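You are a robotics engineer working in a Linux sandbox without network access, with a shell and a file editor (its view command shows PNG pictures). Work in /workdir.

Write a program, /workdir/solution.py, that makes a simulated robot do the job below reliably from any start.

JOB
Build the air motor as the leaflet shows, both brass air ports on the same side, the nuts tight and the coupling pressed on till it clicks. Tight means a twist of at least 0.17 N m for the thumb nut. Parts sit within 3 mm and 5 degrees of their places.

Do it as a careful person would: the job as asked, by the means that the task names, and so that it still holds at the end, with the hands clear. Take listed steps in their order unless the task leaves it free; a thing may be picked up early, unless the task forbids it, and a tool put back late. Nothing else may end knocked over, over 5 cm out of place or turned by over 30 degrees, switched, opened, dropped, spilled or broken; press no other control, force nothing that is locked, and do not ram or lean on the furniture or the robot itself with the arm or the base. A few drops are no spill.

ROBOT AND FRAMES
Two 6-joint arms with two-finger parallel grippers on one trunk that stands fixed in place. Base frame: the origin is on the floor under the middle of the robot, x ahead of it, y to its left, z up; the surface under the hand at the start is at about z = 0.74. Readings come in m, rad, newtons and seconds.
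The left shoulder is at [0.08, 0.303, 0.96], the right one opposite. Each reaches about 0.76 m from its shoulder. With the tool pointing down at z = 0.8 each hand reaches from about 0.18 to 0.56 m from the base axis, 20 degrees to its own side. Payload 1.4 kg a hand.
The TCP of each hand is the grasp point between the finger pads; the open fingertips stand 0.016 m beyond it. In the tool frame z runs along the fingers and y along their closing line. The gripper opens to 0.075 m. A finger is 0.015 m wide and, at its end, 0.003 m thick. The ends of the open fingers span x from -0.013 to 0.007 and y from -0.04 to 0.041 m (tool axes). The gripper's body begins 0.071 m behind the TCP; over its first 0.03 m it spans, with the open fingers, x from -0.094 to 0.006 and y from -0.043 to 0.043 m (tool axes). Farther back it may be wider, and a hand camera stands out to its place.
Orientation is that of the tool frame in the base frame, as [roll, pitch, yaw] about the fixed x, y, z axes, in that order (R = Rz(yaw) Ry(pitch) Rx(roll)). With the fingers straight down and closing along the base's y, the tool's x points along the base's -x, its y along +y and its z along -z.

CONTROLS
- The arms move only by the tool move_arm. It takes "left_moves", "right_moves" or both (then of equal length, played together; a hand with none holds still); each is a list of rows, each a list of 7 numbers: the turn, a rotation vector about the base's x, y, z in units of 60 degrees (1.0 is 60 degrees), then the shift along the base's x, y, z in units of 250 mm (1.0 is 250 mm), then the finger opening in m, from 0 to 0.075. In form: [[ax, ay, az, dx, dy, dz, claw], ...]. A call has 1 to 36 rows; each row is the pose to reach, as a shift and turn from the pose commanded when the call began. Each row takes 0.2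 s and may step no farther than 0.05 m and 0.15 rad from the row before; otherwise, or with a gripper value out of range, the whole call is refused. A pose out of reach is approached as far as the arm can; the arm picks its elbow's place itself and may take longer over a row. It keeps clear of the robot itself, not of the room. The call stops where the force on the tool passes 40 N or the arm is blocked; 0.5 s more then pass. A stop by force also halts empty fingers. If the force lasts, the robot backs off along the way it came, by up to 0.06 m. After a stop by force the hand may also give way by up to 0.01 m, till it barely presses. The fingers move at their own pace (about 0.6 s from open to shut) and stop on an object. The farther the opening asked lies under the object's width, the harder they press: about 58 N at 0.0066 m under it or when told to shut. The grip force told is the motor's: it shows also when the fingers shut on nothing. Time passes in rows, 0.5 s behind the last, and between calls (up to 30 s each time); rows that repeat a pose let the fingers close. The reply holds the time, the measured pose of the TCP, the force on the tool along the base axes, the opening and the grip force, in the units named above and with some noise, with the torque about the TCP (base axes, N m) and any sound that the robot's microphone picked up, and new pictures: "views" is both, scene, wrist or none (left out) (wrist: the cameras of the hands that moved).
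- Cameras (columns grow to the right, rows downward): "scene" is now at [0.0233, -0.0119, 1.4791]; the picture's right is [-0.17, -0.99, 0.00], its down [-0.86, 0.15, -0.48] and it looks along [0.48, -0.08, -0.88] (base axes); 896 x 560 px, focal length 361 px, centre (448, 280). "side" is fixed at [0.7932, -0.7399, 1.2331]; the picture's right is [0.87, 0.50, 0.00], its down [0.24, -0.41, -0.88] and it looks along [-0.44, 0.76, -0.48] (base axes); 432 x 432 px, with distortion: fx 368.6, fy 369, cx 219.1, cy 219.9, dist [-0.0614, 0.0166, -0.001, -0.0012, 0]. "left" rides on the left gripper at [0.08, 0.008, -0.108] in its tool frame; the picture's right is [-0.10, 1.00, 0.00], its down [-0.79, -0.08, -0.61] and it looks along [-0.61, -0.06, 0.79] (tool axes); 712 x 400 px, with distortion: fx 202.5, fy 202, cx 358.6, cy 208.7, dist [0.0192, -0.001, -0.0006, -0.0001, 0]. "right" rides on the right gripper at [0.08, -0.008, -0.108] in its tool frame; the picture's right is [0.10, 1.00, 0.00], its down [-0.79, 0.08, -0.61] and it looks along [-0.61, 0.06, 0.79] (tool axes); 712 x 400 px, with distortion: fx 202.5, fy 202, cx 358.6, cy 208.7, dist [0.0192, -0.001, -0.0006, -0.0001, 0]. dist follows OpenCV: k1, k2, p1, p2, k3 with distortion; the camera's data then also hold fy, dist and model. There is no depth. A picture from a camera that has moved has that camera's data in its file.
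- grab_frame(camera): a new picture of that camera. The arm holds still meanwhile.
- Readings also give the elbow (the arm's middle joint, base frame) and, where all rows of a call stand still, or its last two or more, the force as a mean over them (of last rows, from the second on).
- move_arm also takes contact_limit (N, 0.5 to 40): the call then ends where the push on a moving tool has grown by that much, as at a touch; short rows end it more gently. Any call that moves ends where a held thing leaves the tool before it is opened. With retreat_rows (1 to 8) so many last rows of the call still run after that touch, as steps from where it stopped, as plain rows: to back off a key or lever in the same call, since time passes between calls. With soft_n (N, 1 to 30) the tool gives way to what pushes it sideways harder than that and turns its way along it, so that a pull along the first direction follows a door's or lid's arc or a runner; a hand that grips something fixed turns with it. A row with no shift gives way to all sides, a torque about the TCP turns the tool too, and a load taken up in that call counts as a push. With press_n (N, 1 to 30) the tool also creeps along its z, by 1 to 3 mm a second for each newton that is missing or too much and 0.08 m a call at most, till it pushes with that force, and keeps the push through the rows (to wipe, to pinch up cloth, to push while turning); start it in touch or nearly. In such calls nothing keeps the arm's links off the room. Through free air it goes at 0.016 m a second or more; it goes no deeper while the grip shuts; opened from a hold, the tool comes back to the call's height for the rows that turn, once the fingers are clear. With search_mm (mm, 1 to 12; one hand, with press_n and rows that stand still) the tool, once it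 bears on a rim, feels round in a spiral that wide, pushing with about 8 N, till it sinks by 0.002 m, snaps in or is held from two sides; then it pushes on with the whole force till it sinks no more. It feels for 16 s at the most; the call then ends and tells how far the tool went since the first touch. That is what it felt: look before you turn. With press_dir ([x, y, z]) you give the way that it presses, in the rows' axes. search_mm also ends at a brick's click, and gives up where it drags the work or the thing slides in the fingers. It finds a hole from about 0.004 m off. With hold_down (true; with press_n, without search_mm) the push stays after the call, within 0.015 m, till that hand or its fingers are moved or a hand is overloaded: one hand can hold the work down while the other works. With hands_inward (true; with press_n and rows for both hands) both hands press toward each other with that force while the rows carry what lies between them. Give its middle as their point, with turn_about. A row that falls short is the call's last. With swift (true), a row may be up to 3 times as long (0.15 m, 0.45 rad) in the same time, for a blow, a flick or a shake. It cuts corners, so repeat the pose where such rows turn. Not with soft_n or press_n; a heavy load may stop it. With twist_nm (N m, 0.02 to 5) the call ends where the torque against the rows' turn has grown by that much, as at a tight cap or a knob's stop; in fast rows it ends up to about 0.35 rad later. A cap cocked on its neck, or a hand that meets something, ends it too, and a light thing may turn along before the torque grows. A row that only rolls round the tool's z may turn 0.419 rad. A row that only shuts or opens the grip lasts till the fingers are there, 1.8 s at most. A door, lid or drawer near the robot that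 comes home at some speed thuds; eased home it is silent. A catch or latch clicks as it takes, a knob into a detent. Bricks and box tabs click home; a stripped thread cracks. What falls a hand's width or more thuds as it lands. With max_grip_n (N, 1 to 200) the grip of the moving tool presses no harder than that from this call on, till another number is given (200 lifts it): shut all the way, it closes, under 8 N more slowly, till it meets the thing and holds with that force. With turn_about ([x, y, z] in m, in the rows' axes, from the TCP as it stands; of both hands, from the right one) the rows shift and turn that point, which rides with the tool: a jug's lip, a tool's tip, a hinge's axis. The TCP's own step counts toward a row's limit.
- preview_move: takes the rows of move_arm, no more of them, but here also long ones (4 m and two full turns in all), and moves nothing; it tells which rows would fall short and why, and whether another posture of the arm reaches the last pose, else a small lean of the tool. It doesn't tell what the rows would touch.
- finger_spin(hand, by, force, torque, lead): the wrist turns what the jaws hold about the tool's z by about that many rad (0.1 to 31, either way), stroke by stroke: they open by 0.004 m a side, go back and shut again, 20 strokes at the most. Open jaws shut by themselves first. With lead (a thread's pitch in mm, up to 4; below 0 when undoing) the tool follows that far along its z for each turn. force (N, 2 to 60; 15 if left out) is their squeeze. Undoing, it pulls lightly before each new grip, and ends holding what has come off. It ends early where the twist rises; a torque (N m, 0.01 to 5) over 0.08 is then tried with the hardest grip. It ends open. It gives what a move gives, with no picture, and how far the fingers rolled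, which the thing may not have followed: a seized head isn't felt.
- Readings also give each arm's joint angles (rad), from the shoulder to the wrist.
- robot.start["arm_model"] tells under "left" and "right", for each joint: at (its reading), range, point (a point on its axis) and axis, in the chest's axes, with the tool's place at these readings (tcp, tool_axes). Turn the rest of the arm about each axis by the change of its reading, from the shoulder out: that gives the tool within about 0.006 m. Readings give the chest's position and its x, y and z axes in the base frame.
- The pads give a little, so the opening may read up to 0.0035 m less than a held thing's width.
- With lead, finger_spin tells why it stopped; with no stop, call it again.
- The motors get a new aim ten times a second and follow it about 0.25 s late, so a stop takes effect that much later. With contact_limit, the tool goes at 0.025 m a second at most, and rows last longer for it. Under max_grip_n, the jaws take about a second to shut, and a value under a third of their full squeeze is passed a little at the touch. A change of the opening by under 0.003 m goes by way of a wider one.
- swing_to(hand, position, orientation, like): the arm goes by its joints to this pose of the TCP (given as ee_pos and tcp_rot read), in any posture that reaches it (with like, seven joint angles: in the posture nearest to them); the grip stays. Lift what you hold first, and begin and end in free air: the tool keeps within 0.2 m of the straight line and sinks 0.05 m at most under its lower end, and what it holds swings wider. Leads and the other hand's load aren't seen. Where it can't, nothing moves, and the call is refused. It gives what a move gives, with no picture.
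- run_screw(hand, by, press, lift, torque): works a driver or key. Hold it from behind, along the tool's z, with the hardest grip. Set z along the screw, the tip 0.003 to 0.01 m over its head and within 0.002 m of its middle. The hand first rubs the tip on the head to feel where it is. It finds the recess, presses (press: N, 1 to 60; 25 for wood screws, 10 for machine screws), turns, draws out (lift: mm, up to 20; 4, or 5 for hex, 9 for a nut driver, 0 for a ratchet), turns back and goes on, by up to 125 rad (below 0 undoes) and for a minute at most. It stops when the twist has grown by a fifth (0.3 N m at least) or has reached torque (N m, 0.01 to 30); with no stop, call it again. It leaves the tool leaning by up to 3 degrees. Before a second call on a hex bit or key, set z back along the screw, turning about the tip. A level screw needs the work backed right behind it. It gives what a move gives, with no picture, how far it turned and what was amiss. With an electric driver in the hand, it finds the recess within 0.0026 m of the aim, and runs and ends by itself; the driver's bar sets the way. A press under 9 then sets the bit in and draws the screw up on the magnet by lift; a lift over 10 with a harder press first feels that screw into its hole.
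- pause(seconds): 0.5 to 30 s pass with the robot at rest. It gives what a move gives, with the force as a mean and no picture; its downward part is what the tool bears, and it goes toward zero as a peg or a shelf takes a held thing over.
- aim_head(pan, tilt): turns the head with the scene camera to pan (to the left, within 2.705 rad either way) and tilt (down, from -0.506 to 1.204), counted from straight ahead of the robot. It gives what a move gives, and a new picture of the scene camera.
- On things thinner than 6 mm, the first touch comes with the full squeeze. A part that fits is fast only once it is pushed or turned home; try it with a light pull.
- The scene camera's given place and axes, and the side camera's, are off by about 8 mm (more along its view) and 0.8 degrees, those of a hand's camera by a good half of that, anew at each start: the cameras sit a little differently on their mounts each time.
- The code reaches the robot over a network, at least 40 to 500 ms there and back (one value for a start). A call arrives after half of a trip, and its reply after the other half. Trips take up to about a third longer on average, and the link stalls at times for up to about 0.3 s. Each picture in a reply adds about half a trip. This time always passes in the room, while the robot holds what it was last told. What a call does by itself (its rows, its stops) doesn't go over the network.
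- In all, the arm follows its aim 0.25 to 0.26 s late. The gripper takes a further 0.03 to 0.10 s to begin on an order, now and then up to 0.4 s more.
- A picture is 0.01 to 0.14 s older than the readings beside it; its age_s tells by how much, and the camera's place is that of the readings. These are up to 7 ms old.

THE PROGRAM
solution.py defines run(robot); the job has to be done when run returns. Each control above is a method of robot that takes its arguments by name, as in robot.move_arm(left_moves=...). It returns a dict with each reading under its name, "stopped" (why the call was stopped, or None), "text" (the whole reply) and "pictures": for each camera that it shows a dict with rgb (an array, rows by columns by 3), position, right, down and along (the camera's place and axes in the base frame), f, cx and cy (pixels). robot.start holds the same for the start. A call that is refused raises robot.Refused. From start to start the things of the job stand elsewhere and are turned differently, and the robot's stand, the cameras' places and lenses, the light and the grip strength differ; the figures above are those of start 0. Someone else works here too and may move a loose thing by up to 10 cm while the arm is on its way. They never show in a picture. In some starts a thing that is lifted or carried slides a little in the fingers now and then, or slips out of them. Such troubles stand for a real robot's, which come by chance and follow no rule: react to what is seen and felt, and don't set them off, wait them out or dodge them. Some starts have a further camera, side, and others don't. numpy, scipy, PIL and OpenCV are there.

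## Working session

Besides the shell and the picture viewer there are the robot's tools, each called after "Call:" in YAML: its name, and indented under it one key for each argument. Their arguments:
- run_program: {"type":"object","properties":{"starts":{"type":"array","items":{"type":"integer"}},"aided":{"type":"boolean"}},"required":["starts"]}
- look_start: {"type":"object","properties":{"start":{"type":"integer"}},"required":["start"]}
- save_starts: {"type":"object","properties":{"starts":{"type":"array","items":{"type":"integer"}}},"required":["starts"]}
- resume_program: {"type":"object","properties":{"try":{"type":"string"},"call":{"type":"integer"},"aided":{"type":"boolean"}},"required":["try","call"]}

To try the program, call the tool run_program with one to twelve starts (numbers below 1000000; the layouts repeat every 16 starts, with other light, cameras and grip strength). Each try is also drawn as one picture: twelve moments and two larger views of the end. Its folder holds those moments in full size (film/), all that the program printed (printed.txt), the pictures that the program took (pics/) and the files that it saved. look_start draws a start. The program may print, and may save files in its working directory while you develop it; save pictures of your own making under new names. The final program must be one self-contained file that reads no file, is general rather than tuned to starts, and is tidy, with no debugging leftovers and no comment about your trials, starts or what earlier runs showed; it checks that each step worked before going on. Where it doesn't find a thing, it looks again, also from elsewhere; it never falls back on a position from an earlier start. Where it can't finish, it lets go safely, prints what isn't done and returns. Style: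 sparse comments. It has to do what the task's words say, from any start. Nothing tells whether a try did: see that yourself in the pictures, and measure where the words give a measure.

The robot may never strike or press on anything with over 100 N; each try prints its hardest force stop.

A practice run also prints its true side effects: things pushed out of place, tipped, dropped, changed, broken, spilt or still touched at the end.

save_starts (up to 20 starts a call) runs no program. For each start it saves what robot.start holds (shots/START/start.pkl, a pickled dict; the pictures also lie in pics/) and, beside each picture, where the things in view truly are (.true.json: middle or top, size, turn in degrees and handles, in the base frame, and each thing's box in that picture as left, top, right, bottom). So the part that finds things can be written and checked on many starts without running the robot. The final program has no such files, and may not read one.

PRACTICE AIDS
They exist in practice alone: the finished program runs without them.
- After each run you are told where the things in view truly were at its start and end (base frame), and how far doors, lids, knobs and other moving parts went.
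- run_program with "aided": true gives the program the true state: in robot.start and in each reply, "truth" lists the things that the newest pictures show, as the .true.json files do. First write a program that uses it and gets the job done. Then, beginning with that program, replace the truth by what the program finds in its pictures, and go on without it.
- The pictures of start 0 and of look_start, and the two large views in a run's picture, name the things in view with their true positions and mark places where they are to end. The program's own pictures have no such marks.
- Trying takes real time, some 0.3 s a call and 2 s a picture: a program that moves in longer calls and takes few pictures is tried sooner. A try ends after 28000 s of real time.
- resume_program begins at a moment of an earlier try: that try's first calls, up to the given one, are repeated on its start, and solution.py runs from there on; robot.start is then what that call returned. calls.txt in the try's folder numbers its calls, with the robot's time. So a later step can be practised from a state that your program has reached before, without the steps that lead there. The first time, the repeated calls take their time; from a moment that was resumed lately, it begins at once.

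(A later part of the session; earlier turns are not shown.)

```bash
         "bearing": [Grip(4.5, 26)], "vane": [Grip(28, 3, (0,), 1.5)], "nut": [Grip(16, 24)],
         "coupling": [Grip(10, 22), Grip(17, 22, back=2)]}
SHAFT, FLANKS = Grip(63, 10, range(0, 180, 15)), Grip(46, 54, (-10, 0, 10), -3)
'''+s[b:]
open('src/g_grasp.py','w').write(s)
EOF
cat > src/h_bench.py <<'EOF'
# ---------------------------------------------------------------- knowing the bench

def note(*words):
    pass


class Bench:
    """Finds the things and keeps track of them."""

    def __init__(self, robot):
        self.robot, self.scene = robot, Scene()
        self.filter, self.world = self.scene.filter, self.scene.world
        self.left, self.right = self.arms = [Arm(robot, self.scene, side) for side in SHOULDER]
        self.left.other, self.right.other = self.right, self.left
        self.neck = Frame(self.filter, None, np.eye(4), np.zeros(6))
        self.head = Frame(self.filter, self.neck, np.eye(4), spread([6, 6, 10], 0.8))
        self.built, self.top = [], None
        for arm in self.arms:
            match = locate(View(robot.start["pictures"][arm.side], arm.camera), arm.tool, [],
                           self.scene.doubt(arm.camera, arm.tool))
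            if match and match.share > 0.4:
                self.filter.commit([term(self.filter, match.outline, match.rel, 1)])

    def overview(self, pan=0.0, tilt=1.0):
        for arm in self.arms:
            arm.park()
        picture = self.robot.aim_head(pan=pan, tilt=tilt)["pictures"]["scene"]
        self.neck.rel = told_pose(picture)
        return View(picture, self.head)

    def peek(self, point, turn=0.0):
        """Brings a free hand's camera near a point, from a heading turned by about that much. Returns the arm."""
        options = []
        for arm in self.arms:
            out = arm.outward(pose(None, point))
            for a, tilt, back in block(turn * np.array([1, 0.7, 0.4]), TILTS[:5], (0.0, 0.04, 0.08, 0.13, 0.2)):
                yaw = np.arctan2(out[1], out[0]) + a
                T = pose(tool_axes(yaw, tilt), [*(point[:2] - back * rz(yaw)[:2, 0]), 0.865])
                if not arm.held and arm.reach(T) > 0.08 and arm.clearance(T, 0.06, self.scene.walls) > 0.025:
                    eye = (T @ arm.camera.rel)[:3, 3]
                    options.append((norm(eye - point) + 0.03 * tilt + 0.15 * abs(a - turn), arm, T))
        if not options:
            raise Trouble("no hand can look there")
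        _, arm, T = min(options, key=lambda o: o[0])
        if norm(arm.other.pose()[:2, 3] - T[:2, 3]) < 0.35:
            arm.other.park()
        arm.travel(T, 0.06)
        return arm

    def settle(self, thing, level=TABLE):
        """Takes in that a thing stands upright on a level."""
        self.filter.constrain(self.world, thing, lambda T: [T[2, 3] - level, T[2, 0], T[2, 1]], [0.05 * MM, 1e-3, 1e-3])

    @staticmethod
    def first_doubt(kind):
        if kind == "bearing":
            return spread([20, 20, 8], [3, 3, 0])
        return spread([20, 20, 0.05], [0.05, 0.05, 9 * bool(SHAPES[kind].period)])

    def survey(self):
        """Finds every thing with the head, then looks at each from near."""
        scene = self.scene
        for pan, tilt in ((0, 1.0), (0.35, 0.9), (-0.35, 0.9), (0, 0.7), (0, 1.2)):
            view = self.overview(pan, tilt)
            if self.top is None:
                self.top, scene.walls = free_bench(view)
            known = len(scene.things)
            for kind, count in COUNTS.items():
                need = count - len(scene.all(kind))
                for match in detect(view, kind, scene.things, self.top, need + 2)[:need] if need else ():
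                    scene.add(kind, match.place, self.first_doubt(kind))
            scene.fit(view, scene.things[known:])
            if len(scene.things) == sum(COUNTS.values()):
                break
        else:
            raise Trouble("not found: " + ", ".join(k for k, n in COUNTS.items() if len(scene.all(k)) < n))
        for thing in sorted(scene.things, key=lambda t: (t.name != "cylinder", t.name == "bearing", t.pose()[1, 3])):
            self.study(thing)

    def study(self, thing):
        """Looks at a thing from near, and from other sides while there is doubt about it."""
        for turn in np.array([0, 70, -70, 35, -35]) * DEG:
            if not turn and thing.name in ("nut", "coupling", "rotor", "plate") and 0 < thing.nearest < 0.3:
                return
            arm = self.peek(apply(thing.pose(), thing.shape.middle), turn)
            view = arm.view()
            found = self.scene.fit(view, [] if thing.name == "bearing" else [thing], 5)
            if thing.name == "bearing":
                found.update(self.study_bearing(view, thing))
            for other in found:
                distance = norm(view.camera.pose()[:3, 3] - other.pose()[:3, 3])
                other.nearest = min(other.nearest or 1, distance)
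            if thing not in found:
                if not self.find_again(view, thing, 0.14) and turn:
                    break
            elif thing.name == "vane rack":
                return self.study_vanes(view, thing)
            elif thing.name == "bearing rack":
                return self.choose(view, thing, [thing.pose(), thing.pose() @ pose(rz(np.pi))], spread([1, 1, 0], [0, 0, 1]))
            elif thing.name == "bearing":
                if turn:
                    return self.rest_bearing(thing)
            elif thing.name not in PORTS or abs(thing.port) > 25:
                return self.face_port(thing)
        if thing.name in PORTS and thing.nearest:
            return self.face_port(thing)
        raise Trouble("the %s is not to be seen" % thing.name)

    def face_port(self, thing):
        """Turns the model round if the port was seen on its other flank. Says whether it did."""
        if thing.port >= 0:
            return False
        note("  FLIP", thing.name, thing.port)
        thing.turn(rz(np.pi))
        thing.loosen(spread([1, 1, 0], [0, 0, 1]))
        thing.port *= -1
        return True

    def choose(self, view, thing, places, sd):
        """Moves a thing to the one of several poses that the view bears out best."""
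        others = self.scene.things + self.scene.tools
        match = locate(view, thing, others, self.scene.doubt(view.camera, thing) + thing.variance(sd), places)
        if match:
            thing.turn((inv(thing.pose()) @ view.camera.pose() @ match.outline.rel)[:3, :3])
            thing.loosen(sd)
        return self.scene.fit(view, [thing], 0)

    def study_bearing(self, view, bearing):
        """A bearing may sit on its peg, lie beside it or lean on it."""
        T = bearing.pose()
        leans = [rot(27 * DEG * rz(a)[0]) for a in np.arange(6) * np.pi / 3]
        return self.choose(view, bearing, [T, *(pose(R, T[:3, 3]) for R in (np.eye(3), *leans))], spread(1.5, [7, 7, 0]))

    def rest_bearing(self, bearing):
        T, levels = bearing.pose(), TABLE + np.array([0, 0.016, 0.026])
        note("  bearing", show(T))
        if lean(T) < 12 * DEG and np.abs(levels - T[2, 3]).min() < 0.004:
            bearing.loosen(spread(0.5, [3, 3, 0]))
            self.settle(bearing, levels[np.abs(levels - T[2, 3]).argmin()])

    def study_vanes(self, view, rack):
        vanes = []
        for y in (-0.06, -0.02, 0.02, 0.06):
            vanes.append(self.scene.add("vane", np.eye(4), np.zeros(6)))
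            vanes[-1].reset(rack, pose(None, [0, y, 0.006]), spread([0.8, 0.5, 0.2], [1.5, 1, 1]))
            vanes[-1].attach(self.world)
        self.scene.fit(view, vanes, 0)

    def find_again(self, view, thing, reach):
        """Searches a view for a thing that has left its place."""
        others = [t for t in self.scene.things + self.scene.tools if t is not thing and not getattr(t, "parent", None) is thing]
        matches = detect(view, thing.name, others, self.top * (norm(GRID - thing.pose()[:2, 3]) < reach))
        if matches:
            note("  FOUND", thing.name, show(thing.pose()), "->", show(matches[0].place), "%.2f" % matches[0].score)
            thing.reset(self.world, matches[0].place, self.first_doubt(thing.name))
            thing.port = thing.nearest = 0.0
            self.scene.fit(view, [thing], 0)
        return bool(matches)

    def take_stock(self):
        """Checks with the head that the loose things are where they were, and follows those that are not."""
        view = self.overview()
        loose = [t for t in self.scene.things if t.parent in (None, self.world) and "rack" not in t.name]
        found = self.scene.fit(view, loose)
        for thing in loose:
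            if thing not in found or found[thing].merit < 0.75:
                if self.find_again(view, thing, 0.2) or self.find_again(view, thing, 2):
                    self.study(thing)
EOF
cat > src/i_hands.py <<'EOF'
# ---------------------------------------------------------------- taking and leaving things

class Hands(Bench):
    def come_to(self, plan, alone=True):
        """Brings the open fingers round a thing."""
        arm, thing, grip, planned = plan.arm, plan.thing, plan.grip, plan.thing.pose()
        whole = self.built[0] if thing in self.built else thing
        if alone:
            arm.other.park()

        def goal(height=0.0):
            return shifted(thing.pose() @ plan.hold, UP * height)

        def check():
            found = arm.look(thing, *self.landmarks(thing), watch=whole)
            d = twist(planned, thing.pose())
            if not (thing in found or thing is whole and len(set(found) & set(self.landmarks(thing))) > 1) \
                    or norm(d[:3]) > 0.008 or norm(d[3:]) > 12 * DEG:
                raise Trouble("the %s is not where it was" % thing.name)

        top = apply(thing.pose(), thing.shape.corners)[:, 2].max()
        arm.travel(arm.raised(goal(), max(top + 0.02, arm.outline(goal())[:, 2].min() + 0.045))[-1], grip.wide)
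        check()
        if self.face_port(thing):
            raise Trouble("the port of the %s is on the other side" % thing.name)
        arm.follow([*arm.raised(goal(0.02), arm.outline(arm.pose())[:, 2].min() - 0.01)[::-1], goal(0.02)])
        arm.sink(goal(0.012), 0.8)
        check()
        arm.sink(goal(0.004), 0.7)
        note("  at grip", mm(arm.sink(goal())))
        arm.relax()
        check()

    def landmarks(self, thing):
        """The parts of the motor that can be seen, if the thing is on it or on its way there."""
        if thing not in self.built and not isinstance(thing.parent, ToolFrame):
            return []
        return [t for t in self.built if t is not thing and t.name not in ("vane", "bearing")]

    def close_on(self, arm, thing, grip):
        arm.grip_gap = gap = arm.fingers(0)[arm.side + "_finger_gap"]
        note("  closed", thing.name, gap)
        if not max(grip.width - 0.005, 0.0008) < gap < grip.width + 0.003:
            raise Trouble("the fingers missed the %s" % thing.name)

    def pick(self, plan):
        arm, thing, grip = plan.arm, plan.thing, plan.grip
        note("PICK", thing.name, arm.side, "%.2f" % plan.cost, show(thing.pose() @ plan.hold), show(plan.target @ plan.hold))
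        self.come_to(plan)
        self.close_on(arm, thing, grip)
        arm.load = sum(WEIGHTS[t.name] for t in self.scene.things if t.rides_on(thing))
        thing.attach(arm.tool)
        arm.held, arm.plan = thing, plan
        thing.loosen(spread([0.4, 2, 0.3], [2, 0.7, 2]), arm.pose())
        arm.tool.forget(0.7)
        point = [0, 0, grip.tip + 0.004]
        self.filter.constrain(arm.tool, thing, lambda T: [apply(T, point)[1], T[1, 2]], [0.2 * MM, 0.4 * DEG])
        if thing.name == "vane":
            self.filter.constrain(arm.tool, thing, lambda T: T[1, 0], 0.3 * DEG)
        self.lift(arm)
        self.see_held(arm)

    def see_held(self, arm, *marks, **options):
        found = arm.look(arm.held, *marks, **options)
        if arm.held not in found:
            raise Trouble("the %s sits askew in the fingers" % arm.held.name)
        return found

    def lift(self, arm, height=0.025):
        """Straight up, and clear of the motor if the load is on it."""
        level = arm.outline(arm.pose())[:, 2].min() + height
        if arm.held and self.built and arm.held is not self.built[0] \
                and norm(arm.held.pose()[:2, 3] - self.built[0].pose()[:2, 3]) < 0.05:
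            level = max(level, self.motor_top() + 0.012)
        path = arm.raised(arm.pose(), level)
        arm.follow(path, step=0.015)
        if not arm.held:
            arm.resync(path[-1])

    def motor_top(self):
        return max(apply(t.pose(), t.shape.corners)[:, 2].max() for t in self.built)

    def release(self, arm, opening):
        arm.load = 0.0
        arm.relax()
        arm.let_go()
        arm.fingers(opening)
        arm.tool.forget(0.7)

    def set_down(self, plan):
        arm, thing = plan.arm, plan.thing

        def goal(height):
            return shifted(plan.target, UP * height) @ inv(thing.rel)

        arm.travel(goal(0.025))
        self.see_held(arm)
        arm.line(goal(0.016))
        arm.sink(goal(0.008), 0.8)
        self.see_held(arm)
        arm.sink(goal(0.001))
        arm.sink(goal(-0.001), push=arm.load, step=0.005)
        note("  set down", mm(arm.miss(goal(0))), state(arm))
        self.release(arm, plan.grip.wide)
        thing.loosen(spread([1, 1, 3], [3, 3, 1.5]))
        self.settle(thing)
        self.lift(arm, 0.03)
        if thing not in arm.look(thing, watch=thing):
            raise Trouble("the %s did not stay where it was put" % thing.name)

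    def free_spots(self, thing, side):
        """Places on the bench, away from the motor, that the hand on that side reaches from above; the best first."""
        P = self.scene.cloud(np.array([0.3, 0, TABLE]), 0.7, thing)[::3, :2]
        spots = np.array(block(np.arange(0.28, 0.45, 0.02), side * np.arange(0.1, 0.45, 0.02), [TABLE]))
        spots = spots[self.top[tuple(np.round((spots[:, :2] - GRID[0, 0]) / CELL).astype(int).T)] > 0]
        room = np.array([min(norm(P - s[:2]).min(), norm(s[:2] - self.site[:2, 3]) - 0.06) for s in spots])
        score = np.minimum(room - thing.shape.radius, 0.07) - 0.15 * norm(spots[:, :2] - [0.36, 0.2 * side])
        return spots[np.argsort(-score)]

    def aside(self, thing, then=None):
        """A plan to put a thing on a free spot; if possible so that `then` finds a way on from there."""
        side, best = np.sign(thing.pose()[1, 3]) or 1, None
        turns = AROUND[::2] if thing.shape.period else [0]
        for spot in (*self.free_spots(thing, side)[:9:4], self.free_spots(thing, -side)[0]):
            targets = [pose(rz(a), spot) for a in turns]
            first = plan_carry(self.scene, self.arms, thing, targets, 0.025)
            best = best or first
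            if first and (not then or then(first.target)):
                return first
            targets = [T for T in targets[:len(targets) * bool(first and thing.shape.period)] if then(T)]
            plan = targets and plan_carry(self.scene, self.arms, thing, targets, 0.025)
            if plan:
                return plan
        if not best:
            raise Trouble("no hand can take the %s" % thing.name)
        return best

    def fetch(self, thing, targets, rise, tilts=(-15, 60), headings=AROUND):
        """Takes a thing so that it can be put on one of the targets, moving it nearer first if need be."""
        def way(here=None):
            return plan_carry(self.scene, self.arms, thing, targets(), rise, tilts, None, headings, here=here)

        for _ in range(3):
            plan = way()
            if plan:
                self.pick(plan)
                return plan
            if thing.name == "vane":
                break
            note("RELAY")
            plan = self.aside(thing, way)
            self.pick(plan)
            self.set_down(plan)
        raise Trouble("no hand can bring the %s to its place" % thing.name)

    def put_away(self, arm):
        """Leaves what a hand holds on a free spot."""
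        thing, plan = arm.held, arm.plan
        self.lift(arm)
        for spot in self.free_spots(thing, np.sign(SHOULDER[arm.side][1]))[::4]:
            points = self.scene.cloud(spot, 0.3, thing)
            cost, a = min((strain(arm, pose(rz(a), spot) @ inv(thing.rel), plan.grip.wide, points, 0.025, -0.001), a)
                          for a in AROUND)
            if cost < np.inf:
                plan.target = pose(rz(a), spot)
                return self.set_down(plan)
        raise Trouble("there is no place to leave the %s" % thing.name)

    def clear_hands(self):
        for arm in sorted(self.arms, key=lambda a: -a.pose()[2, 3]):
            if arm.held:
                self.put_away(arm)
            elif arm.outline(arm.pose())[:, 2].min() < 0.85:
                arm.relax()
                arm.fingers(max(arm.opening, min(0.075, arm.tool.shape.gap + 0.012)))
                self.lift(arm, 0.855 - arm.outline(arm.pose())[:, 2].min())
            arm.park()
EOF
rm src/h_job.py; cat > src/j_job.py <<'EOF'
# ---------------------------------------------------------------- the job

class Seat:
    """Where a part belongs on another, and heights over that: where it first meets something, and the way down."""

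    def __init__(self, on, place, entry, stages, play, tilts=(-15, 30), turn=0.0, headings=AROUND):
        self.on, self.rel, self.play = on, pose(rz(turn), np.array(place) * MM), play
        self.entry, self.stages, self.tilts, self.headings = entry * MM, np.array(stages) * MM, tilts, headings

    def pose(self):
        return self.on.pose() @ self.rel

    def targets(self, thing):
        turns = np.arange(0, 2 * np.pi - 0.01, thing.shape.period or 2 * np.pi)
        return [self.pose() @ pose(rz(a), UP * self.stages[-1]) for a in turns]


PITCH, LEAD_IN, TIGHT = 1 * MM, 6 * MM, 0.3
ROLL_STIFFNESS = 6.0


class Job(Hands):
    # ------------------------------------------------------------ lowering a part into its seat

    def over(self, plan, seat, height, offset=(0, 0), turn=0.0):
        """The tool's pose that holds the part at a height over its seat."""
        return seat.pose() @ plan.turn @ pose(rz(turn), [*offset, height]) @ inv(plan.thing.rel)

    @staticmethod
    def height(thing, seat):
        return (inv(seat.pose()) @ thing.pose())[2, 3]

    def see_both(self, arm):
        marks = self.landmarks(arm.held)
        if not set(self.see_held(arm, *marks, watch=self.base)) & set(marks):
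            raise Trouble("the motor is not where it was")

    def carry_to(self, thing, seat):
        plan = self.fetch(thing, lambda: seat.targets(thing), seat.entry - seat.stages[-1] + 0.02, seat.tilts, seat.headings)
        plan.turn = pose(rz(heading(inv(seat.pose()) @ plan.target)))
        arm, T = plan.arm, self.over(plan, seat, seat.entry + 0.02)
        arm.travel([T, *arm.raised(T, self.motor_top() + 0.012)][-1])
        self.see_both(arm)
        return plan

    def line_up(self, plan, seat):
        """Brings the part to rest just over the opening."""
        arm = plan.arm

        def goal(height):
            return self.over(plan, seat, seat.entry + height)

        for _ in range(3):
            arm.line(goal(0.016))
            arm.trim = -STICK * UP
            arm.sink(goal(0.009), 0.8)
            arm.sink(goal(0.005), 0.6)
            self.see_both(arm)
            if norm(arm.miss(goal(0.005))) < 0.003:
                break
        arm.sink(goal(0.003), 0.5)
        note("  lined up", mm(arm.sink(goal(0.0015), 0.5)), state(arm))

    def wiggle(self, plan, seat, height, radius, push):
        """Pushes the part toward a height while circling and twisting it, which frees it from a chamfer."""
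        arm, turn = plan.arm, (1.5 if plan.thing.shape.period else 6) * DEG
        angles = np.arange(19) * np.pi / 3
        radii = radius * np.minimum(angles / (2 * np.pi), 1) * np.minimum((angles[-1] - angles) / 3, 1)
        poses = [self.over(plan, seat, height, r * rz(a)[:2, 0], turn * np.sin(a * 2 / 3)) for a, r in zip(angles, radii)]
        arm.follow([shifted(T, arm.trim * [1, 1, 0]) for T in poses], push=push)

    def lower(self, plan, seat, height, radii=(0.002, 0.004), slack=0.002):
        """Lets the part down to a height. Says whether it got there."""
        plan.arm.sink(self.over(plan, seat, height), step=0.003)
        note("  lower", plan.thing.name, mm(height), mm((inv(seat.pose() @ plan.turn) @ plan.thing.pose())[:3, 3]), state(plan.arm))
        for radius in radii:
            if self.height(plan.thing, seat) < height + slack:
                break
            self.wiggle(plan, seat, height, radius, 2)
            self.base.loosen(spread([0.7, 0.7, 0], [0, 0, 1]))
            note("  wiggle", mm(radius), mm((inv(seat.pose() @ plan.turn) @ plan.thing.pose())[:3, 3]), state(plan.arm))
        return self.height(plan.thing, seat) < height + slack

    def insert(self, thing, seat):
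        """Fetches a part and lowers it as far as it goes. Returns the plan, with the part still held."""
        plan = self.carry_to(thing, seat)
        for _ in range(3):
            self.line_up(plan, seat)
            if self.lower(plan, seat, seat.stages[0]):
                break
            thing.loosen(spread([0.4, 0, 0.4], [0, 1.5, 0]), plan.arm.pose())
        else:
            raise Trouble("the %s does not go in" % thing.name)
        for height in seat.stages[1:]:
            if not self.lower(plan, seat, height):
                raise Trouble("the %s sticks" % thing.name)
        return plan

    def leave(self, plan, seat, height=0.0):
        """Lets go of a part that is to end at a height over its seat."""
        self.release(plan.arm, plan.grip.narrow)
        self.lift(plan.arm, 0.03)
        plan.thing.reset(seat.on, seat.rel @ plan.turn @ pose(None, UP * height), seat.play)
        self.built.append(plan.thing)

    def inspect(self, arm, thing, seat):
        """The part's height over its seat, as the hand's camera sees it; infinite if it is not there."""
        self.base.loosen(spread([0.7, 0.7, 0], [0, 0, 0.7]))
        thing.loosen(spread([0.2, 0.2, 4], [1.5, 1.5, 0]))
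        found = arm.look(thing, *self.landmarks(thing), watch=self.base)
        note("INSPECT", thing.name, thing in found, show(inv(seat.pose()) @ thing.pose()))
        return self.height(thing, seat) if thing in found else np.inf

    def confirm(self, plan, seat, most, height=0.0):
        """Makes sure that a part that was left is down in its seat."""
        thing = plan.thing
        if self.inspect(plan.arm, thing, seat) > height + most:
            arm = self.peek(seat.pose()[:3, 3], 40 * DEG)
            if self.inspect(arm, thing, seat) > height + most:
                self.built.remove(thing)
                thing.attach(self.world)
                raise Trouble("the %s is not in its seat" % thing.name)
        thing.reset(seat.on, seat.rel @ plan.turn @ pose(None, UP * height), seat.play)

    def press(self, arm, T, opening, force):
        """Pushes down with the fingertips, which end at the tool pose T."""
        arm.line(shifted(T, UP * 0.022), opening)
        arm.trim = -STICK * UP
        arm.sink(shifted(T, UP * 0.014), 0.8)
        arm.sink(T, step=0.004)
        note("  press", mm(arm.sink(T, push=force, step=0.008)), state(arm))
        arm.relax()
        self.lift(arm, 0.03)

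    # ------------------------------------------------------------ the steps

    def loose(self, kind):
        return min((t for t in self.scene.all(kind) if t not in self.built), key=lambda t: norm(t.pose()[:2, 3] - [0.3, 0]))

    def choose_site(self):
        """The motor is built where both hands reach it, its ports facing away, so that each can work at one stud."""
        self.base = self.scene.all("base")[0]

        def cost(spot):
            return 8 * norm(spot[:2] - [0.34, 0]) + sum(1 + 9 * ("rack" in t.name) for t in self.in_the_way(spot))

        self.site = pose(rz(np.pi / 2), min(np.array(block((0.32, 0.34, 0.36), np.linspace(-0.04, 0.04, 5), [TABLE])), key=cost))

    def in_the_way(self, spot):
        return [t for t in self.scene.things if not t.rides_on(self.base)
                and norm(apply(t.pose(), t.shape.skin)[:, :2] - spot[:2]).min() < 0.05 + 0.5 * t.shape.height]

    def place_base(self):
        d = twist(self.site, self.base.pose())
        if norm(d[:3]) > 0.03 or norm(d[3:]) > 20 * DEG:
            for thing in self.in_the_way(self.site[:3, 3]):
                if "rack" not in thing.name:
                    plan = self.aside(thing)
                    self.pick(plan)
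                    self.set_down(plan)
            self.set_down(self.fetch(self.base, lambda: [self.site], 0.025))
            if self.face_port(self.base):
                raise Trouble("the port of the base is on the other side")
        self.built = self.built or [self.base]

    def fit_part(self, kind, seat):
        plan = self.insert(self.loose(kind), seat)
        arm = plan.arm
        note("  home", mm(arm.sink(self.over(plan, seat, 0), push=arm.load + 3)), state(arm))
        self.leave(plan, seat)
        self.confirm(plan, seat, 0.003)

    def fit_cylinder(self):
        self.fit_part("cylinder", Seat(self.base, [0, 0, 16], 66, (60, 48, 36, 24, 12, 4, 0), spread([0.4, 0.4, 0.1], [0.1, 0.1, 0.7])))

    def fit_rotor(self):
        self.fit_part("rotor", Seat(self.base, [0, 0, 7.3], 39.5, (33, 22, 11, 4, 0), spread([0.4, 0.4, 0.2], [0.3, 0.3, 2])))

    def fit_plate(self):
        self.fit_part("plate", Seat(self.base, [0, 0, 56], 28.5, (25, 20, 12, 4, 0), spread([0.5, 0.5, 0.1], [0.1, 0.1, 0.9])))

    def fit_bearing(self, upper):
        if upper:
            seat = Seat(self.base, [0, 0, 62], 22.5, (17, 9.5), spread([0.5, 0.5, 0.1], 0.2), (-15, 45))
        else:
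            seat = Seat(self.base, [0, 0, 8], 8, (4,), spread([0.15, 0.15, 0.1], 0.2), (-15, 38), headings=(0, np.pi))
        plan = self.insert(self.loose("bearing"), seat)
        self.leave(plan, seat)
        arm = plan.arm
        self.press(arm, pose(tool_axes(heading(arm.pose()) + np.pi), seat.pose()[:3, 3] + UP * 0.024), 0.016, 6)
        arm.fingers(0.04)
        self.confirm(plan, seat, 0.0035)

    def turn_rotor(self, slot):
        """Turns the rotor by its shaft till a slot faces the wide side of the bore."""
        rotor = self.scene.all("rotor")[0]
        by = wrap(np.pi / 2 - heading(rotor.rel) - slot * np.pi / 2)
        if abs(by) < 8 * DEG:
            return
        plan = plan_carry(self.scene, self.arms, rotor, [rotor.pose() @ pose(rz(by))], 0.02, (0, 0), [SHAFT], sweep=by)
        if not plan:
            raise Trouble("no hand can turn the rotor")
        arm = plan.arm
        note("TURN", by / DEG, arm.side)
        self.come_to(plan)
        self.close_on(arm, rotor, SHAFT)
        hold, start = inv(rotor.pose()) @ arm.pose(), arm.pose()
        arm.follow([rotor.pose() @ pose(rz(a)) @ hold for a in np.linspace(0, by, 2 + int(abs(by) / 0.13))[1:]])
        rotor.turn(rz(by + wrap(heading(arm.pose()) - heading(start) - by)))
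        arm.relax()
        arm.fingers(SHAFT.wide)
        rotor.loosen(spread([0.2, 0.2, 0.1], [0.3, 0.3, 3]))
        self.base.loosen(spread([0.5, 0.5, 0], [0, 0, 0.7]))
        self.lift(arm)
        arm.look(rotor, *self.landmarks(rotor))
        note("  rotor", show(rotor.rel))

    def fit_vane(self, number):
        rotor = self.scene.all("rotor")[0]
        if not any(t.name == "vane" for t in self.built):
            self.first_slot = round((np.pi / 2 - heading(rotor.rel)) / (np.pi / 2))
        slot = self.first_slot - number
        self.turn_rotor(slot)
        a = slot * np.pi / 2
        seat = Seat(rotor, [14.4 * np.cos(a), 14.4 * np.sin(a), 8.7], 39.5, (33.5, 26, 16),
                    spread([1.2, 0.2, 0.3], [0.5, 1.5, 2]), (30, 50), a)
        plan = self.insert(self.loose("vane"), seat)
        self.leave(plan, seat)
        if self.inspect(plan.arm, plan.thing, seat) > 0.005:
            self.press(plan.arm, pose(plan.arm.pose()[:3, :3], seat.pose()[:3, 3] + UP * 0.042 - 0.016 * plan.arm.pose()[:3, 2]), 0.001, 3)
            self.confirm(plan, seat, 0.005)
        plan.thing.reset(rotor, seat.rel, seat.play)

    def nut_seat(self, stud):
        return Seat(self.base, [stud, 0, 70], 12, (7,), spread([0.15, 0.15, 0.3], 0.1), (-15, 45))

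    def start_nut(self, stud):
        seat = self.nut_seat(stud)
        plan = self.insert(self.loose("nut"), seat)
        plan.arm.sink(self.over(plan, seat, LEAD_IN), push=2)
        self.leave(plan, seat, LEAD_IN)
        self.confirm(plan, seat, 0.003, LEAD_IN)

    def nut_on(self, stud):
        nut = next(t for t in self.built if t.name == "nut" and t.rel[0, 3] * stud > 0)
        return nut, self.left if nut.pose()[1, 3] > self.base.pose()[1, 3] else self.right

    @staticmethod
    def on_nut(nut, yaw):
        return pose(None, nut.pose()[:3, 3]) @ Grip(18, 24).tool(yaw, 0)

    def roll(self, arm, nut, to, lead=0.0, **options):
        """Turns the hand round the nut's axis to a heading. Returns the reply and how far it went clockwise."""
        out = np.arctan2(*arm.outward(nut.pose())[1::-1])

        def now():
            return out + wrap(heading(arm.pose()) + np.pi - out)

        start = now()
        steps = np.linspace(start, to, 2 + int(abs(to - start) / 0.135))[1:]
        reply = arm.follow([shifted(self.on_nut(nut, a), UP * lead * (a - start) / (2 * np.pi)) for a in steps], **options)
        return reply, start - now()

    def stroke(self, arm, nut, first, last, twist_nm):
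        """One turn of the nut by the fingers. Says whether the twist rose; the fingers are then still shut."""
        self.roll(arm, nut, first)
        self.base.loosen(spread([0.7, 0.7, 0], [0, 0, 2]))
        if nut not in arm.look(nut, *self.landmarks(nut), watch=self.base):
            raise Trouble("the nut is not to be seen")
        arm.line(self.on_nut(nut, first))
        self.close_on(arm, nut, GRIPS["nut"][0])
        reply, turned = self.roll(arm, nut, last, PITCH, push=5, twist_nm=twist_nm)
        nut.rel = shifted(nut.rel, -UP * PITCH * turned / (2 * np.pi))
        nut.loosen(spread([0, 0, 0.1], 0))
        note("  stroke", round(turned / DEG), "height", mm(nut.rel[2, 3] - 0.07), state(arm))
        if not reply["stopped"]:
            arm.relax()
            arm.fingers(0.036)
        return bool(reply["stopped"])

    def reach_nut(self, arm, nut, yaw, alone):
        self.come_to(Plan(0, arm, nut, GRIPS["nut"][0], inv(nut.pose()) @ self.on_nut(nut, yaw), None), alone)
        arm.fingers(0.036)

    def run_nut_down(self, stud):
        """Spins a nut till it is about a turn from the plate."""
        nut, arm = self.nut_on(stud)
        out = np.arctan2(*arm.outward(nut.pose())[1::-1])

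        def span():
            ends = []
            for sign in (1, -1):
                ways = out + sign * np.arange(0, 125, 5) * DEG
                ends.append(ways[max(0, np.argmin([arm.reach(self.on_nut(nut, a)) > 0.09 for a in ways] + [0]) - 1)])
            return ends

        self.reach_nut(arm, nut, out, True)
        for _ in range(30):
            first, last = span()
            spare = (nut.rel[2, 3] - 0.07 - 0.6 * MM) / PITCH * 2 * np.pi
            if spare < 0.6 or self.stroke(arm, nut, first, max(last, first - spare), 0.2):
                return self.clear_hands()
        raise Trouble("the nut does not run down")

    def tighten(self, stud):
        """One hand holds the motor by its flanks while the other turns the nut home."""
        nut, arm = self.nut_on(stud)
        plan = plan_carry(self.scene, [arm.other], self.base, [self.base.pose()], 0.025, (45, 50), [FLANKS])
        if not plan:
            raise Trouble("no hand can hold the motor")
        note("HOLD", show(self.base.pose() @ plan.hold))
        self.come_to(plan)
        self.close_on(arm.other, self.base, FLANKS)
        arm.other.relax()
        self.base.loosen(spread([1.5, 1.5, 0], [0, 0, 2]))
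        across = wrap(heading(arm.other.pose()) + np.pi / 2, np.pi)
        self.reach_nut(arm, nut, across + 40 * DEG, False)
        for _ in range(30):
            if self.stroke(arm, nut, across + 40 * DEG, across - 35 * DEG, 0.2) and self.pull_tight(arm, nut):
                break
        else:
            raise Trouble("the nut does not get tight")
        seated = self.inspect(arm, nut, self.nut_seat(stud)) < 0.0025
        self.clear_hands()
        if not seated:
            raise Trouble("the nut jams above the plate")

    def pull_tight(self, arm, nut):
        """Winds up the soft wrist by the angle that the wanted twist takes, till the nut follows no more."""
        twists, angle = [], TIGHT / ROLL_STIFFNESS + 0.7 * DEG
        for _ in range(24):
            before = heading(arm.pose())
            reply = arm.follow([pose(rz(-angle) @ arm.pose()[:3, :3], self.on_nut(nut, 0)[:3, 3])], hold=6)
            twists.append(reply[arm.side + "_torque"][2])
            moved = wrap(before - heading(arm.pose()))
            note("  tight", "%.2f %.2f" % (moved / DEG, twists[-1]), "lag %.2f" % (rotvec(arm.command[:3, :3] @ arm.tool.reading[:3, :3].T)[2] / DEG))
            if len(twists) > 2 and (np.mean(twists[-3:]) > 0.9 * TIGHT or np.mean(twists[-3:]) < 0.4 * TIGHT):
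                break
        arm.relax()
        arm.fingers(0.036)
        return np.mean(twists[-3:]) > 0.8 * TIGHT

    def fit_coupling(self):
        seat = Seat(self.base, [0, 0, 72], 12.5, (8.5,), spread([0.5, 0.5, 0.3], 0.5), (0, 10))
        plan = self.insert(self.loose("coupling"), seat)
        arm, snapped = plan.arm, False
        for push in np.arange(4, 29, 3):
            arm.sink(self.over(plan, seat, max(0, self.height(plan.thing, seat) - 0.002)), push=push, step=0.01)
            note("  push", push, mm(self.height(plan.thing, seat)), state(arm))
            if snapped:
                break
            snapped = "snap" in arm.reply["text"] or "click" in arm.reply["text"]
        here = arm.pose()
        for push in (0.6 * push, 0.3 * push, 0):
            arm.follow([here], push=push, hold=0)
        if not snapped:
            raise Trouble("the coupling did not click")
        self.leave(plan, seat)
        self.confirm(plan, seat, 0.004)

    def steps(self):
        yield "placing the base", self.place_base
        yield "the lower bearing", lambda: self.fit_bearing(False)
        yield "the cylinder", self.fit_cylinder
        yield "the rotor", self.fit_rotor
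        for number in range(4):
            yield "vane %d" % (number + 1), lambda n=number: self.fit_vane(n)
        for slot in (4, 5):
            yield "turning the vanes in", lambda s=slot: self.turn_rotor(self.first_slot - s)
        yield "the end plate", self.fit_plate
        yield "the upper bearing", lambda: self.fit_bearing(True)
        for name, step in (("starting", self.start_nut), ("running down", self.run_nut_down), ("tightening", self.tighten)):
            for number, stud in enumerate(STUDS):
                yield "%s nut %d" % (name, number + 1), lambda f=step, s=stud: f(s)
        yield "the coupling", self.fit_coupling

    def attempt(self, step):
        for left in range(5, -1, -1):
            try:
                if left < 5:
                    self.clear_hands()
                    self.take_stock()
                self.place_base()
                return step()
            except Trouble as trouble:
                note("TROUBLE", trouble)
                if not left:
                    raise
EOF
cat > dev/t20.py <<'EOF'
def run(robot):
    job=begin(robot); job.survey(); job.choose_site(); checkpoint(job,'survey')
    for t in job.scene.things: note('   ',t.name,show(t.pose()),'port %.0f'%t.port,err(t))
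EOF
python3 - <<'EOF'
p='/workdir/dev/hook.py'; s=open(p).read()
s=s.replace("s.truth=r.get('truth',s.truth)","s.truth=r.get('truth',s.truth); s.all.update({(t['name'],*np.round(t['centre'][:2],2)):t for t in r.get('truth',[])})").replace("s.clock=0; s.truth=None","s.clock=0; s.truth=None; s.all={}")
s=s.replace("def _spyfit(s,view,wanted=(),**kw):","def _spyfit(s,view,wanted=(),extra=3):\n    kw=dict(extra=extra)")
s=s.replace("getattr(view.camera.parent,'side','head')[0]","getattr(view.camera.parent,'side','head')[0]")
s=s.replace("SNAP=True","SNAP=False")
s=s.replace("cv2.imwrite('raw%04d.png'%SPY.n,view.rgb[...,::-1]); ","cv2.imwrite('raw%04d.png'%SPY.n,view.rgb[...,::-1]) if SNAP else 0; ")
open(p,'w').write(s)
EOF
sed -i 's/if not SPY.truth: return/if not SPY.truth or "rack" in t.name: return/' dev/hook.py; dev/mk.sh dev/t20.py; du -sh runs; df -h /workdir | tail -1; ls runs/028_start12 runs/028_start12/pics | head -30
```

```text
built
2.9G	runs
/dev/vda        252G  4.7G   77G   6% /
runs/028_start12:
calls.txt
ck543.pkl
dev.log
film
film.png
moves.pkl
o0531.jpg
o0534.jpg
o0538.jpg
o0541.jpg
o0543.jpg
o0547.jpg
o0556.jpg
o0568.jpg
o0572.jpg
pics
printed.txt
raw0531.png
raw0534.png
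raw0538.png
raw0541.png
raw0543.png
raw0547.png
raw0556.png
raw0568.png
raw0572.png
solution.py
v0531.pkl
v0534.pkl
```

```bash
cd /workdir && ls && ls src dev && wc -l src/* && cat dev/mk.sh dev/t20.py dev/hook.py dev/lg.sh
```

```text
__pycache__
dev
pics
runs
shots
solution.py
src
src_old0
src_old1
start0
w
dev:
ba0.py
ba1.py
bl0.py
col0.py
common.py
crops.py
err1.py
err2.py
err3.py
ex1.py
ex2.py
ex3.py
exlib.py
fing0.py
fing1.py
fr0.py
fr1.py
fr2.py
hook.py
kin0.py
lg.sh
mk.sh
models0.py
mont.py
parts_dim.py
pl0.py
rect.py
sd0.py
sd1.py
sd2.py
slam0.py
t1.py
t10.py
t11.py
t12.py
t13.py
t14.py
t15.py
t16.py
t17.py
t18.py
t2.py
t20.py
t3.py
t4.py
t5.py
t6.py
t7.py
t8.py
t9.py
tlib.py
util.py
vis0.py

src:
a_geom.py
b_shapes.py
c_vision.py
d_filter.py
e_scene.py
e_sweep.py
f_arm.py
g_grasp.py
h_bench.py
i_hands.py
j_job.py
  176 src/a_geom.py
  220 src/b_shapes.py
  218 src/c_vision.py
  115 src/d_filter.py
  206 src/e_scene.py
   89 src/e_sweep.py
  209 src/f_arm.py
   80 src/g_grasp.py
  168 src/h_bench.py
  177 src/i_hands.py
  388 src/j_job.py
 2046 total
#!/bin/bash
# usage: mk.sh experiment.py
cd /workdir; for f in src/*.py dev/util.py dev/hook.py "$@"; do cat $f; echo; echo; done > solution.py; python3 -m py_compile solution.py && echo built
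def run(robot):
    job=begin(robot); job.survey(); job.choose_site(); checkpoint(job,'survey')
    for t in job.scene.things: note('   ',t.name,show(t.pose()),'port %.0f'%t.port,err(t))
# ---- dev hook
np.set_printoptions(precision=3,suppress=True,linewidth=170)
_log=open('dev.log','a',buffering=1)
class Spy:
    def __init__(s,robot,n=0): s.r=robot; s.n=n; s.start=robot.start; s.Refused=robot.Refused; s.clock=0; s.truth=None; s.all={}
    def __getattr__(s,k):
        f=getattr(s.r,k)
        def g(**kw):
            r=f(**kw); s.n+=1; s.clock=r.get('clock',s.clock); s.truth=r.get('truth',s.truth); s.all.update({(t['name'],*np.round(t['centre'][:2],2)):t for t in r.get('truth',[])})
            extra=[l for l in r['text'].split('\n') if not l.startswith(('left_','right_','clock','chest','head','left joints','right joints','truth'))]
            if k!='grab_frame' and (extra or r['stopped']): note('  <%s>'%k,extra)
            return r
        return g
SPY=None
def note(*w): print('%4d %6.1f'%(SPY.n,SPY.clock),*w,file=_log)
_fit=Scene.fit
def err(t):
    if not SPY.truth or "rack" in t.name: return ''
    c=apply(t.pose(),[0,-0.0015*(t.name in('base','cylinder')),t.shape.height/2]); L=[x for x in SPY.truth if x['name'].split()[-1]==t.name]
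    if not L: return '?'
    x=min(L,key=lambda x:norm(c-x['centre'])); return 'E%s%s z%.0f-%.0f'%(t.name[:2],mm(c-x['centre']),*(np.array(x['foot_top_z'])*1e3-740))+(' t%s'%x['tilt'] if x['tilt'] else '')+(' y%.0f'%(wrap(heading(t.pose())-x['yaw']*DEG,t.shape.period)/DEG) if t.shape.period else '')
def _spyfit(s,view,wanted=(),extra=3):
    kw=dict(extra=extra)
    snap=io.BytesIO(); _P(snap).dump((s,view,wanted,kw)); open('v%04d.pkl'%SPY.n,'wb').write(snap.getvalue()) if SNAP else 0
    t0=time.time(); before=view.camera.pose(); rel={t:inv(before)@t.pose() for t in wanted}; found=_fit(s,view,wanted,**kw); after=view.camera.pose()
    outs=[Outline(view,t,s.things+s.tools) for t in dict.fromkeys([*found,*wanted])]
    note('  look',getattr(view.camera.parent,'side','head')[0],'%.1fs'%(time.time()-t0),' '.join('%s%s %.2f/%.2f/%.0f'%(t.name[:4],'*'*(t in wanted),m.share,m.tint,m.surprise) for t,m in found.items()),'MISS' if set(wanted)-set(found) else '',*[t.name for t in wanted if t not in found],
         *['| d%s %s'%(t.name[:3],f6(twist(rel[t],inv(after)@t.pose()))) for t in wanted[:1]],*[err(t) for t in wanted[:2]])
    cv2.imwrite('raw%04d.png'%SPY.n,view.rgb[...,::-1]) if SNAP else 0; cv2.imwrite('o%04d.jpg'%SPY.n,draw(view,[(o,o.rel) for o in outs if len(o.P)]),[1,90])
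    return found
Scene.fit=_spyfit
SNAP=False
_play=Arm.play
def _spyplay(s,commands,opening=None,**kw):
    r=_play(s,commands,opening,**kw)
    with open('moves.pkl','ab') as f: pickle.dump(dict(n=SPY.n,side=s.side,cmd=s.command,read=s.tool.reading,F=r[s.side+'_wrist_force'],Tq=r[s.side+'_torque'],held=s.held and s.held.name,kw=kw,true=s.pose()),f)
    return r
Arm.play=_spyplay
_carry=Job.carry_to
def _spycarry(s,*a,**kw):
    s.plan=_carry(s,*a,**kw); checkpoint(s,'held'); return s.plan
Job.carry_to=_spycarry
def checkpoint(job,name=''):
    save(job,'ck%d.pkl'%SPY.n); note('CHECKPOINT',SPY.n,name)
def from_truth(job,T):
    sc=job.scene
    for n in 'base cylinder plate rotor nut coupling bearing vane'.split():
        for t in T.get(n,[]):
            Tt=pose(rz(t['yaw']*DEG),[*t['centre'][:2],t['foot_top_z'][0]])
            if n in('base','cylinder'): Tt=Tt@pose(None,[0,0.0015,0])
            sc.add(n,Tt,spread([0.6,0.6,0.05 if n not in('bearing','vane') else 0.3],[0.05,0.05,0.5 if SHAPES[n].period else 0.01] if n!='vane' else [1.5,1,1]))
    v=np.mean([t['centre'] for t in T['vane']],0); a=rz(T['vane'][0]['yaw']*DEG)
    sc.add('vane rack',pose(a,[*v[:2],0.74]),spread([1,1,0.05],[0.05,0.05,0.5]))
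    b=np.mean([t['centre'] for t in T['bearing']],0)
    sc.add('bearing rack',pose(a,np.r_[b[:2],0.74]+a@[0,0.03,0]),spread([1,1,0.05],[0.05,0.05,0.5]))
    sc.walls=np.array([[0.71+0.6*z,y,0.74+z] for z in np.arange(0,0.27,0.02) for y in np.arange(-0.2,0.2,0.02)])
def state(arm): 
    r=arm.reply; s=arm.side
    return 'read-cmd %s F %s Tq %s gap %.4f'%(mm(arm.tool.reading[:3,3]-arm.command[:3,3]),r[s+'_wrist_force'],r[s+'_torque'],r[s+'_finger_gap'])
def begin(robot,resume=None):
    global SPY
    SPY=Spy(robot,int(resume.split('ck')[-1][:-4]) if resume else 0)
    return load('/workdir/runs/'+resume,SPY) if resume else Job(SPY)
#!/bin/bash
# lg.sh run from-pattern : log with looks cut down
f=$(ls -d /workdir/runs/$1*/ | head -1)dev.log
sed -n "/${2:-.}/,\$p" $f | sed -E 's/ [a-z]{3,4} [0-9.-]+\/[0-9.-]+\/[0-9]+//g; s/ Tq \[[^]]*\]//; s/, /,/g; s/ [0-9.]+s / /' | cut -c1-${3:-210}
```

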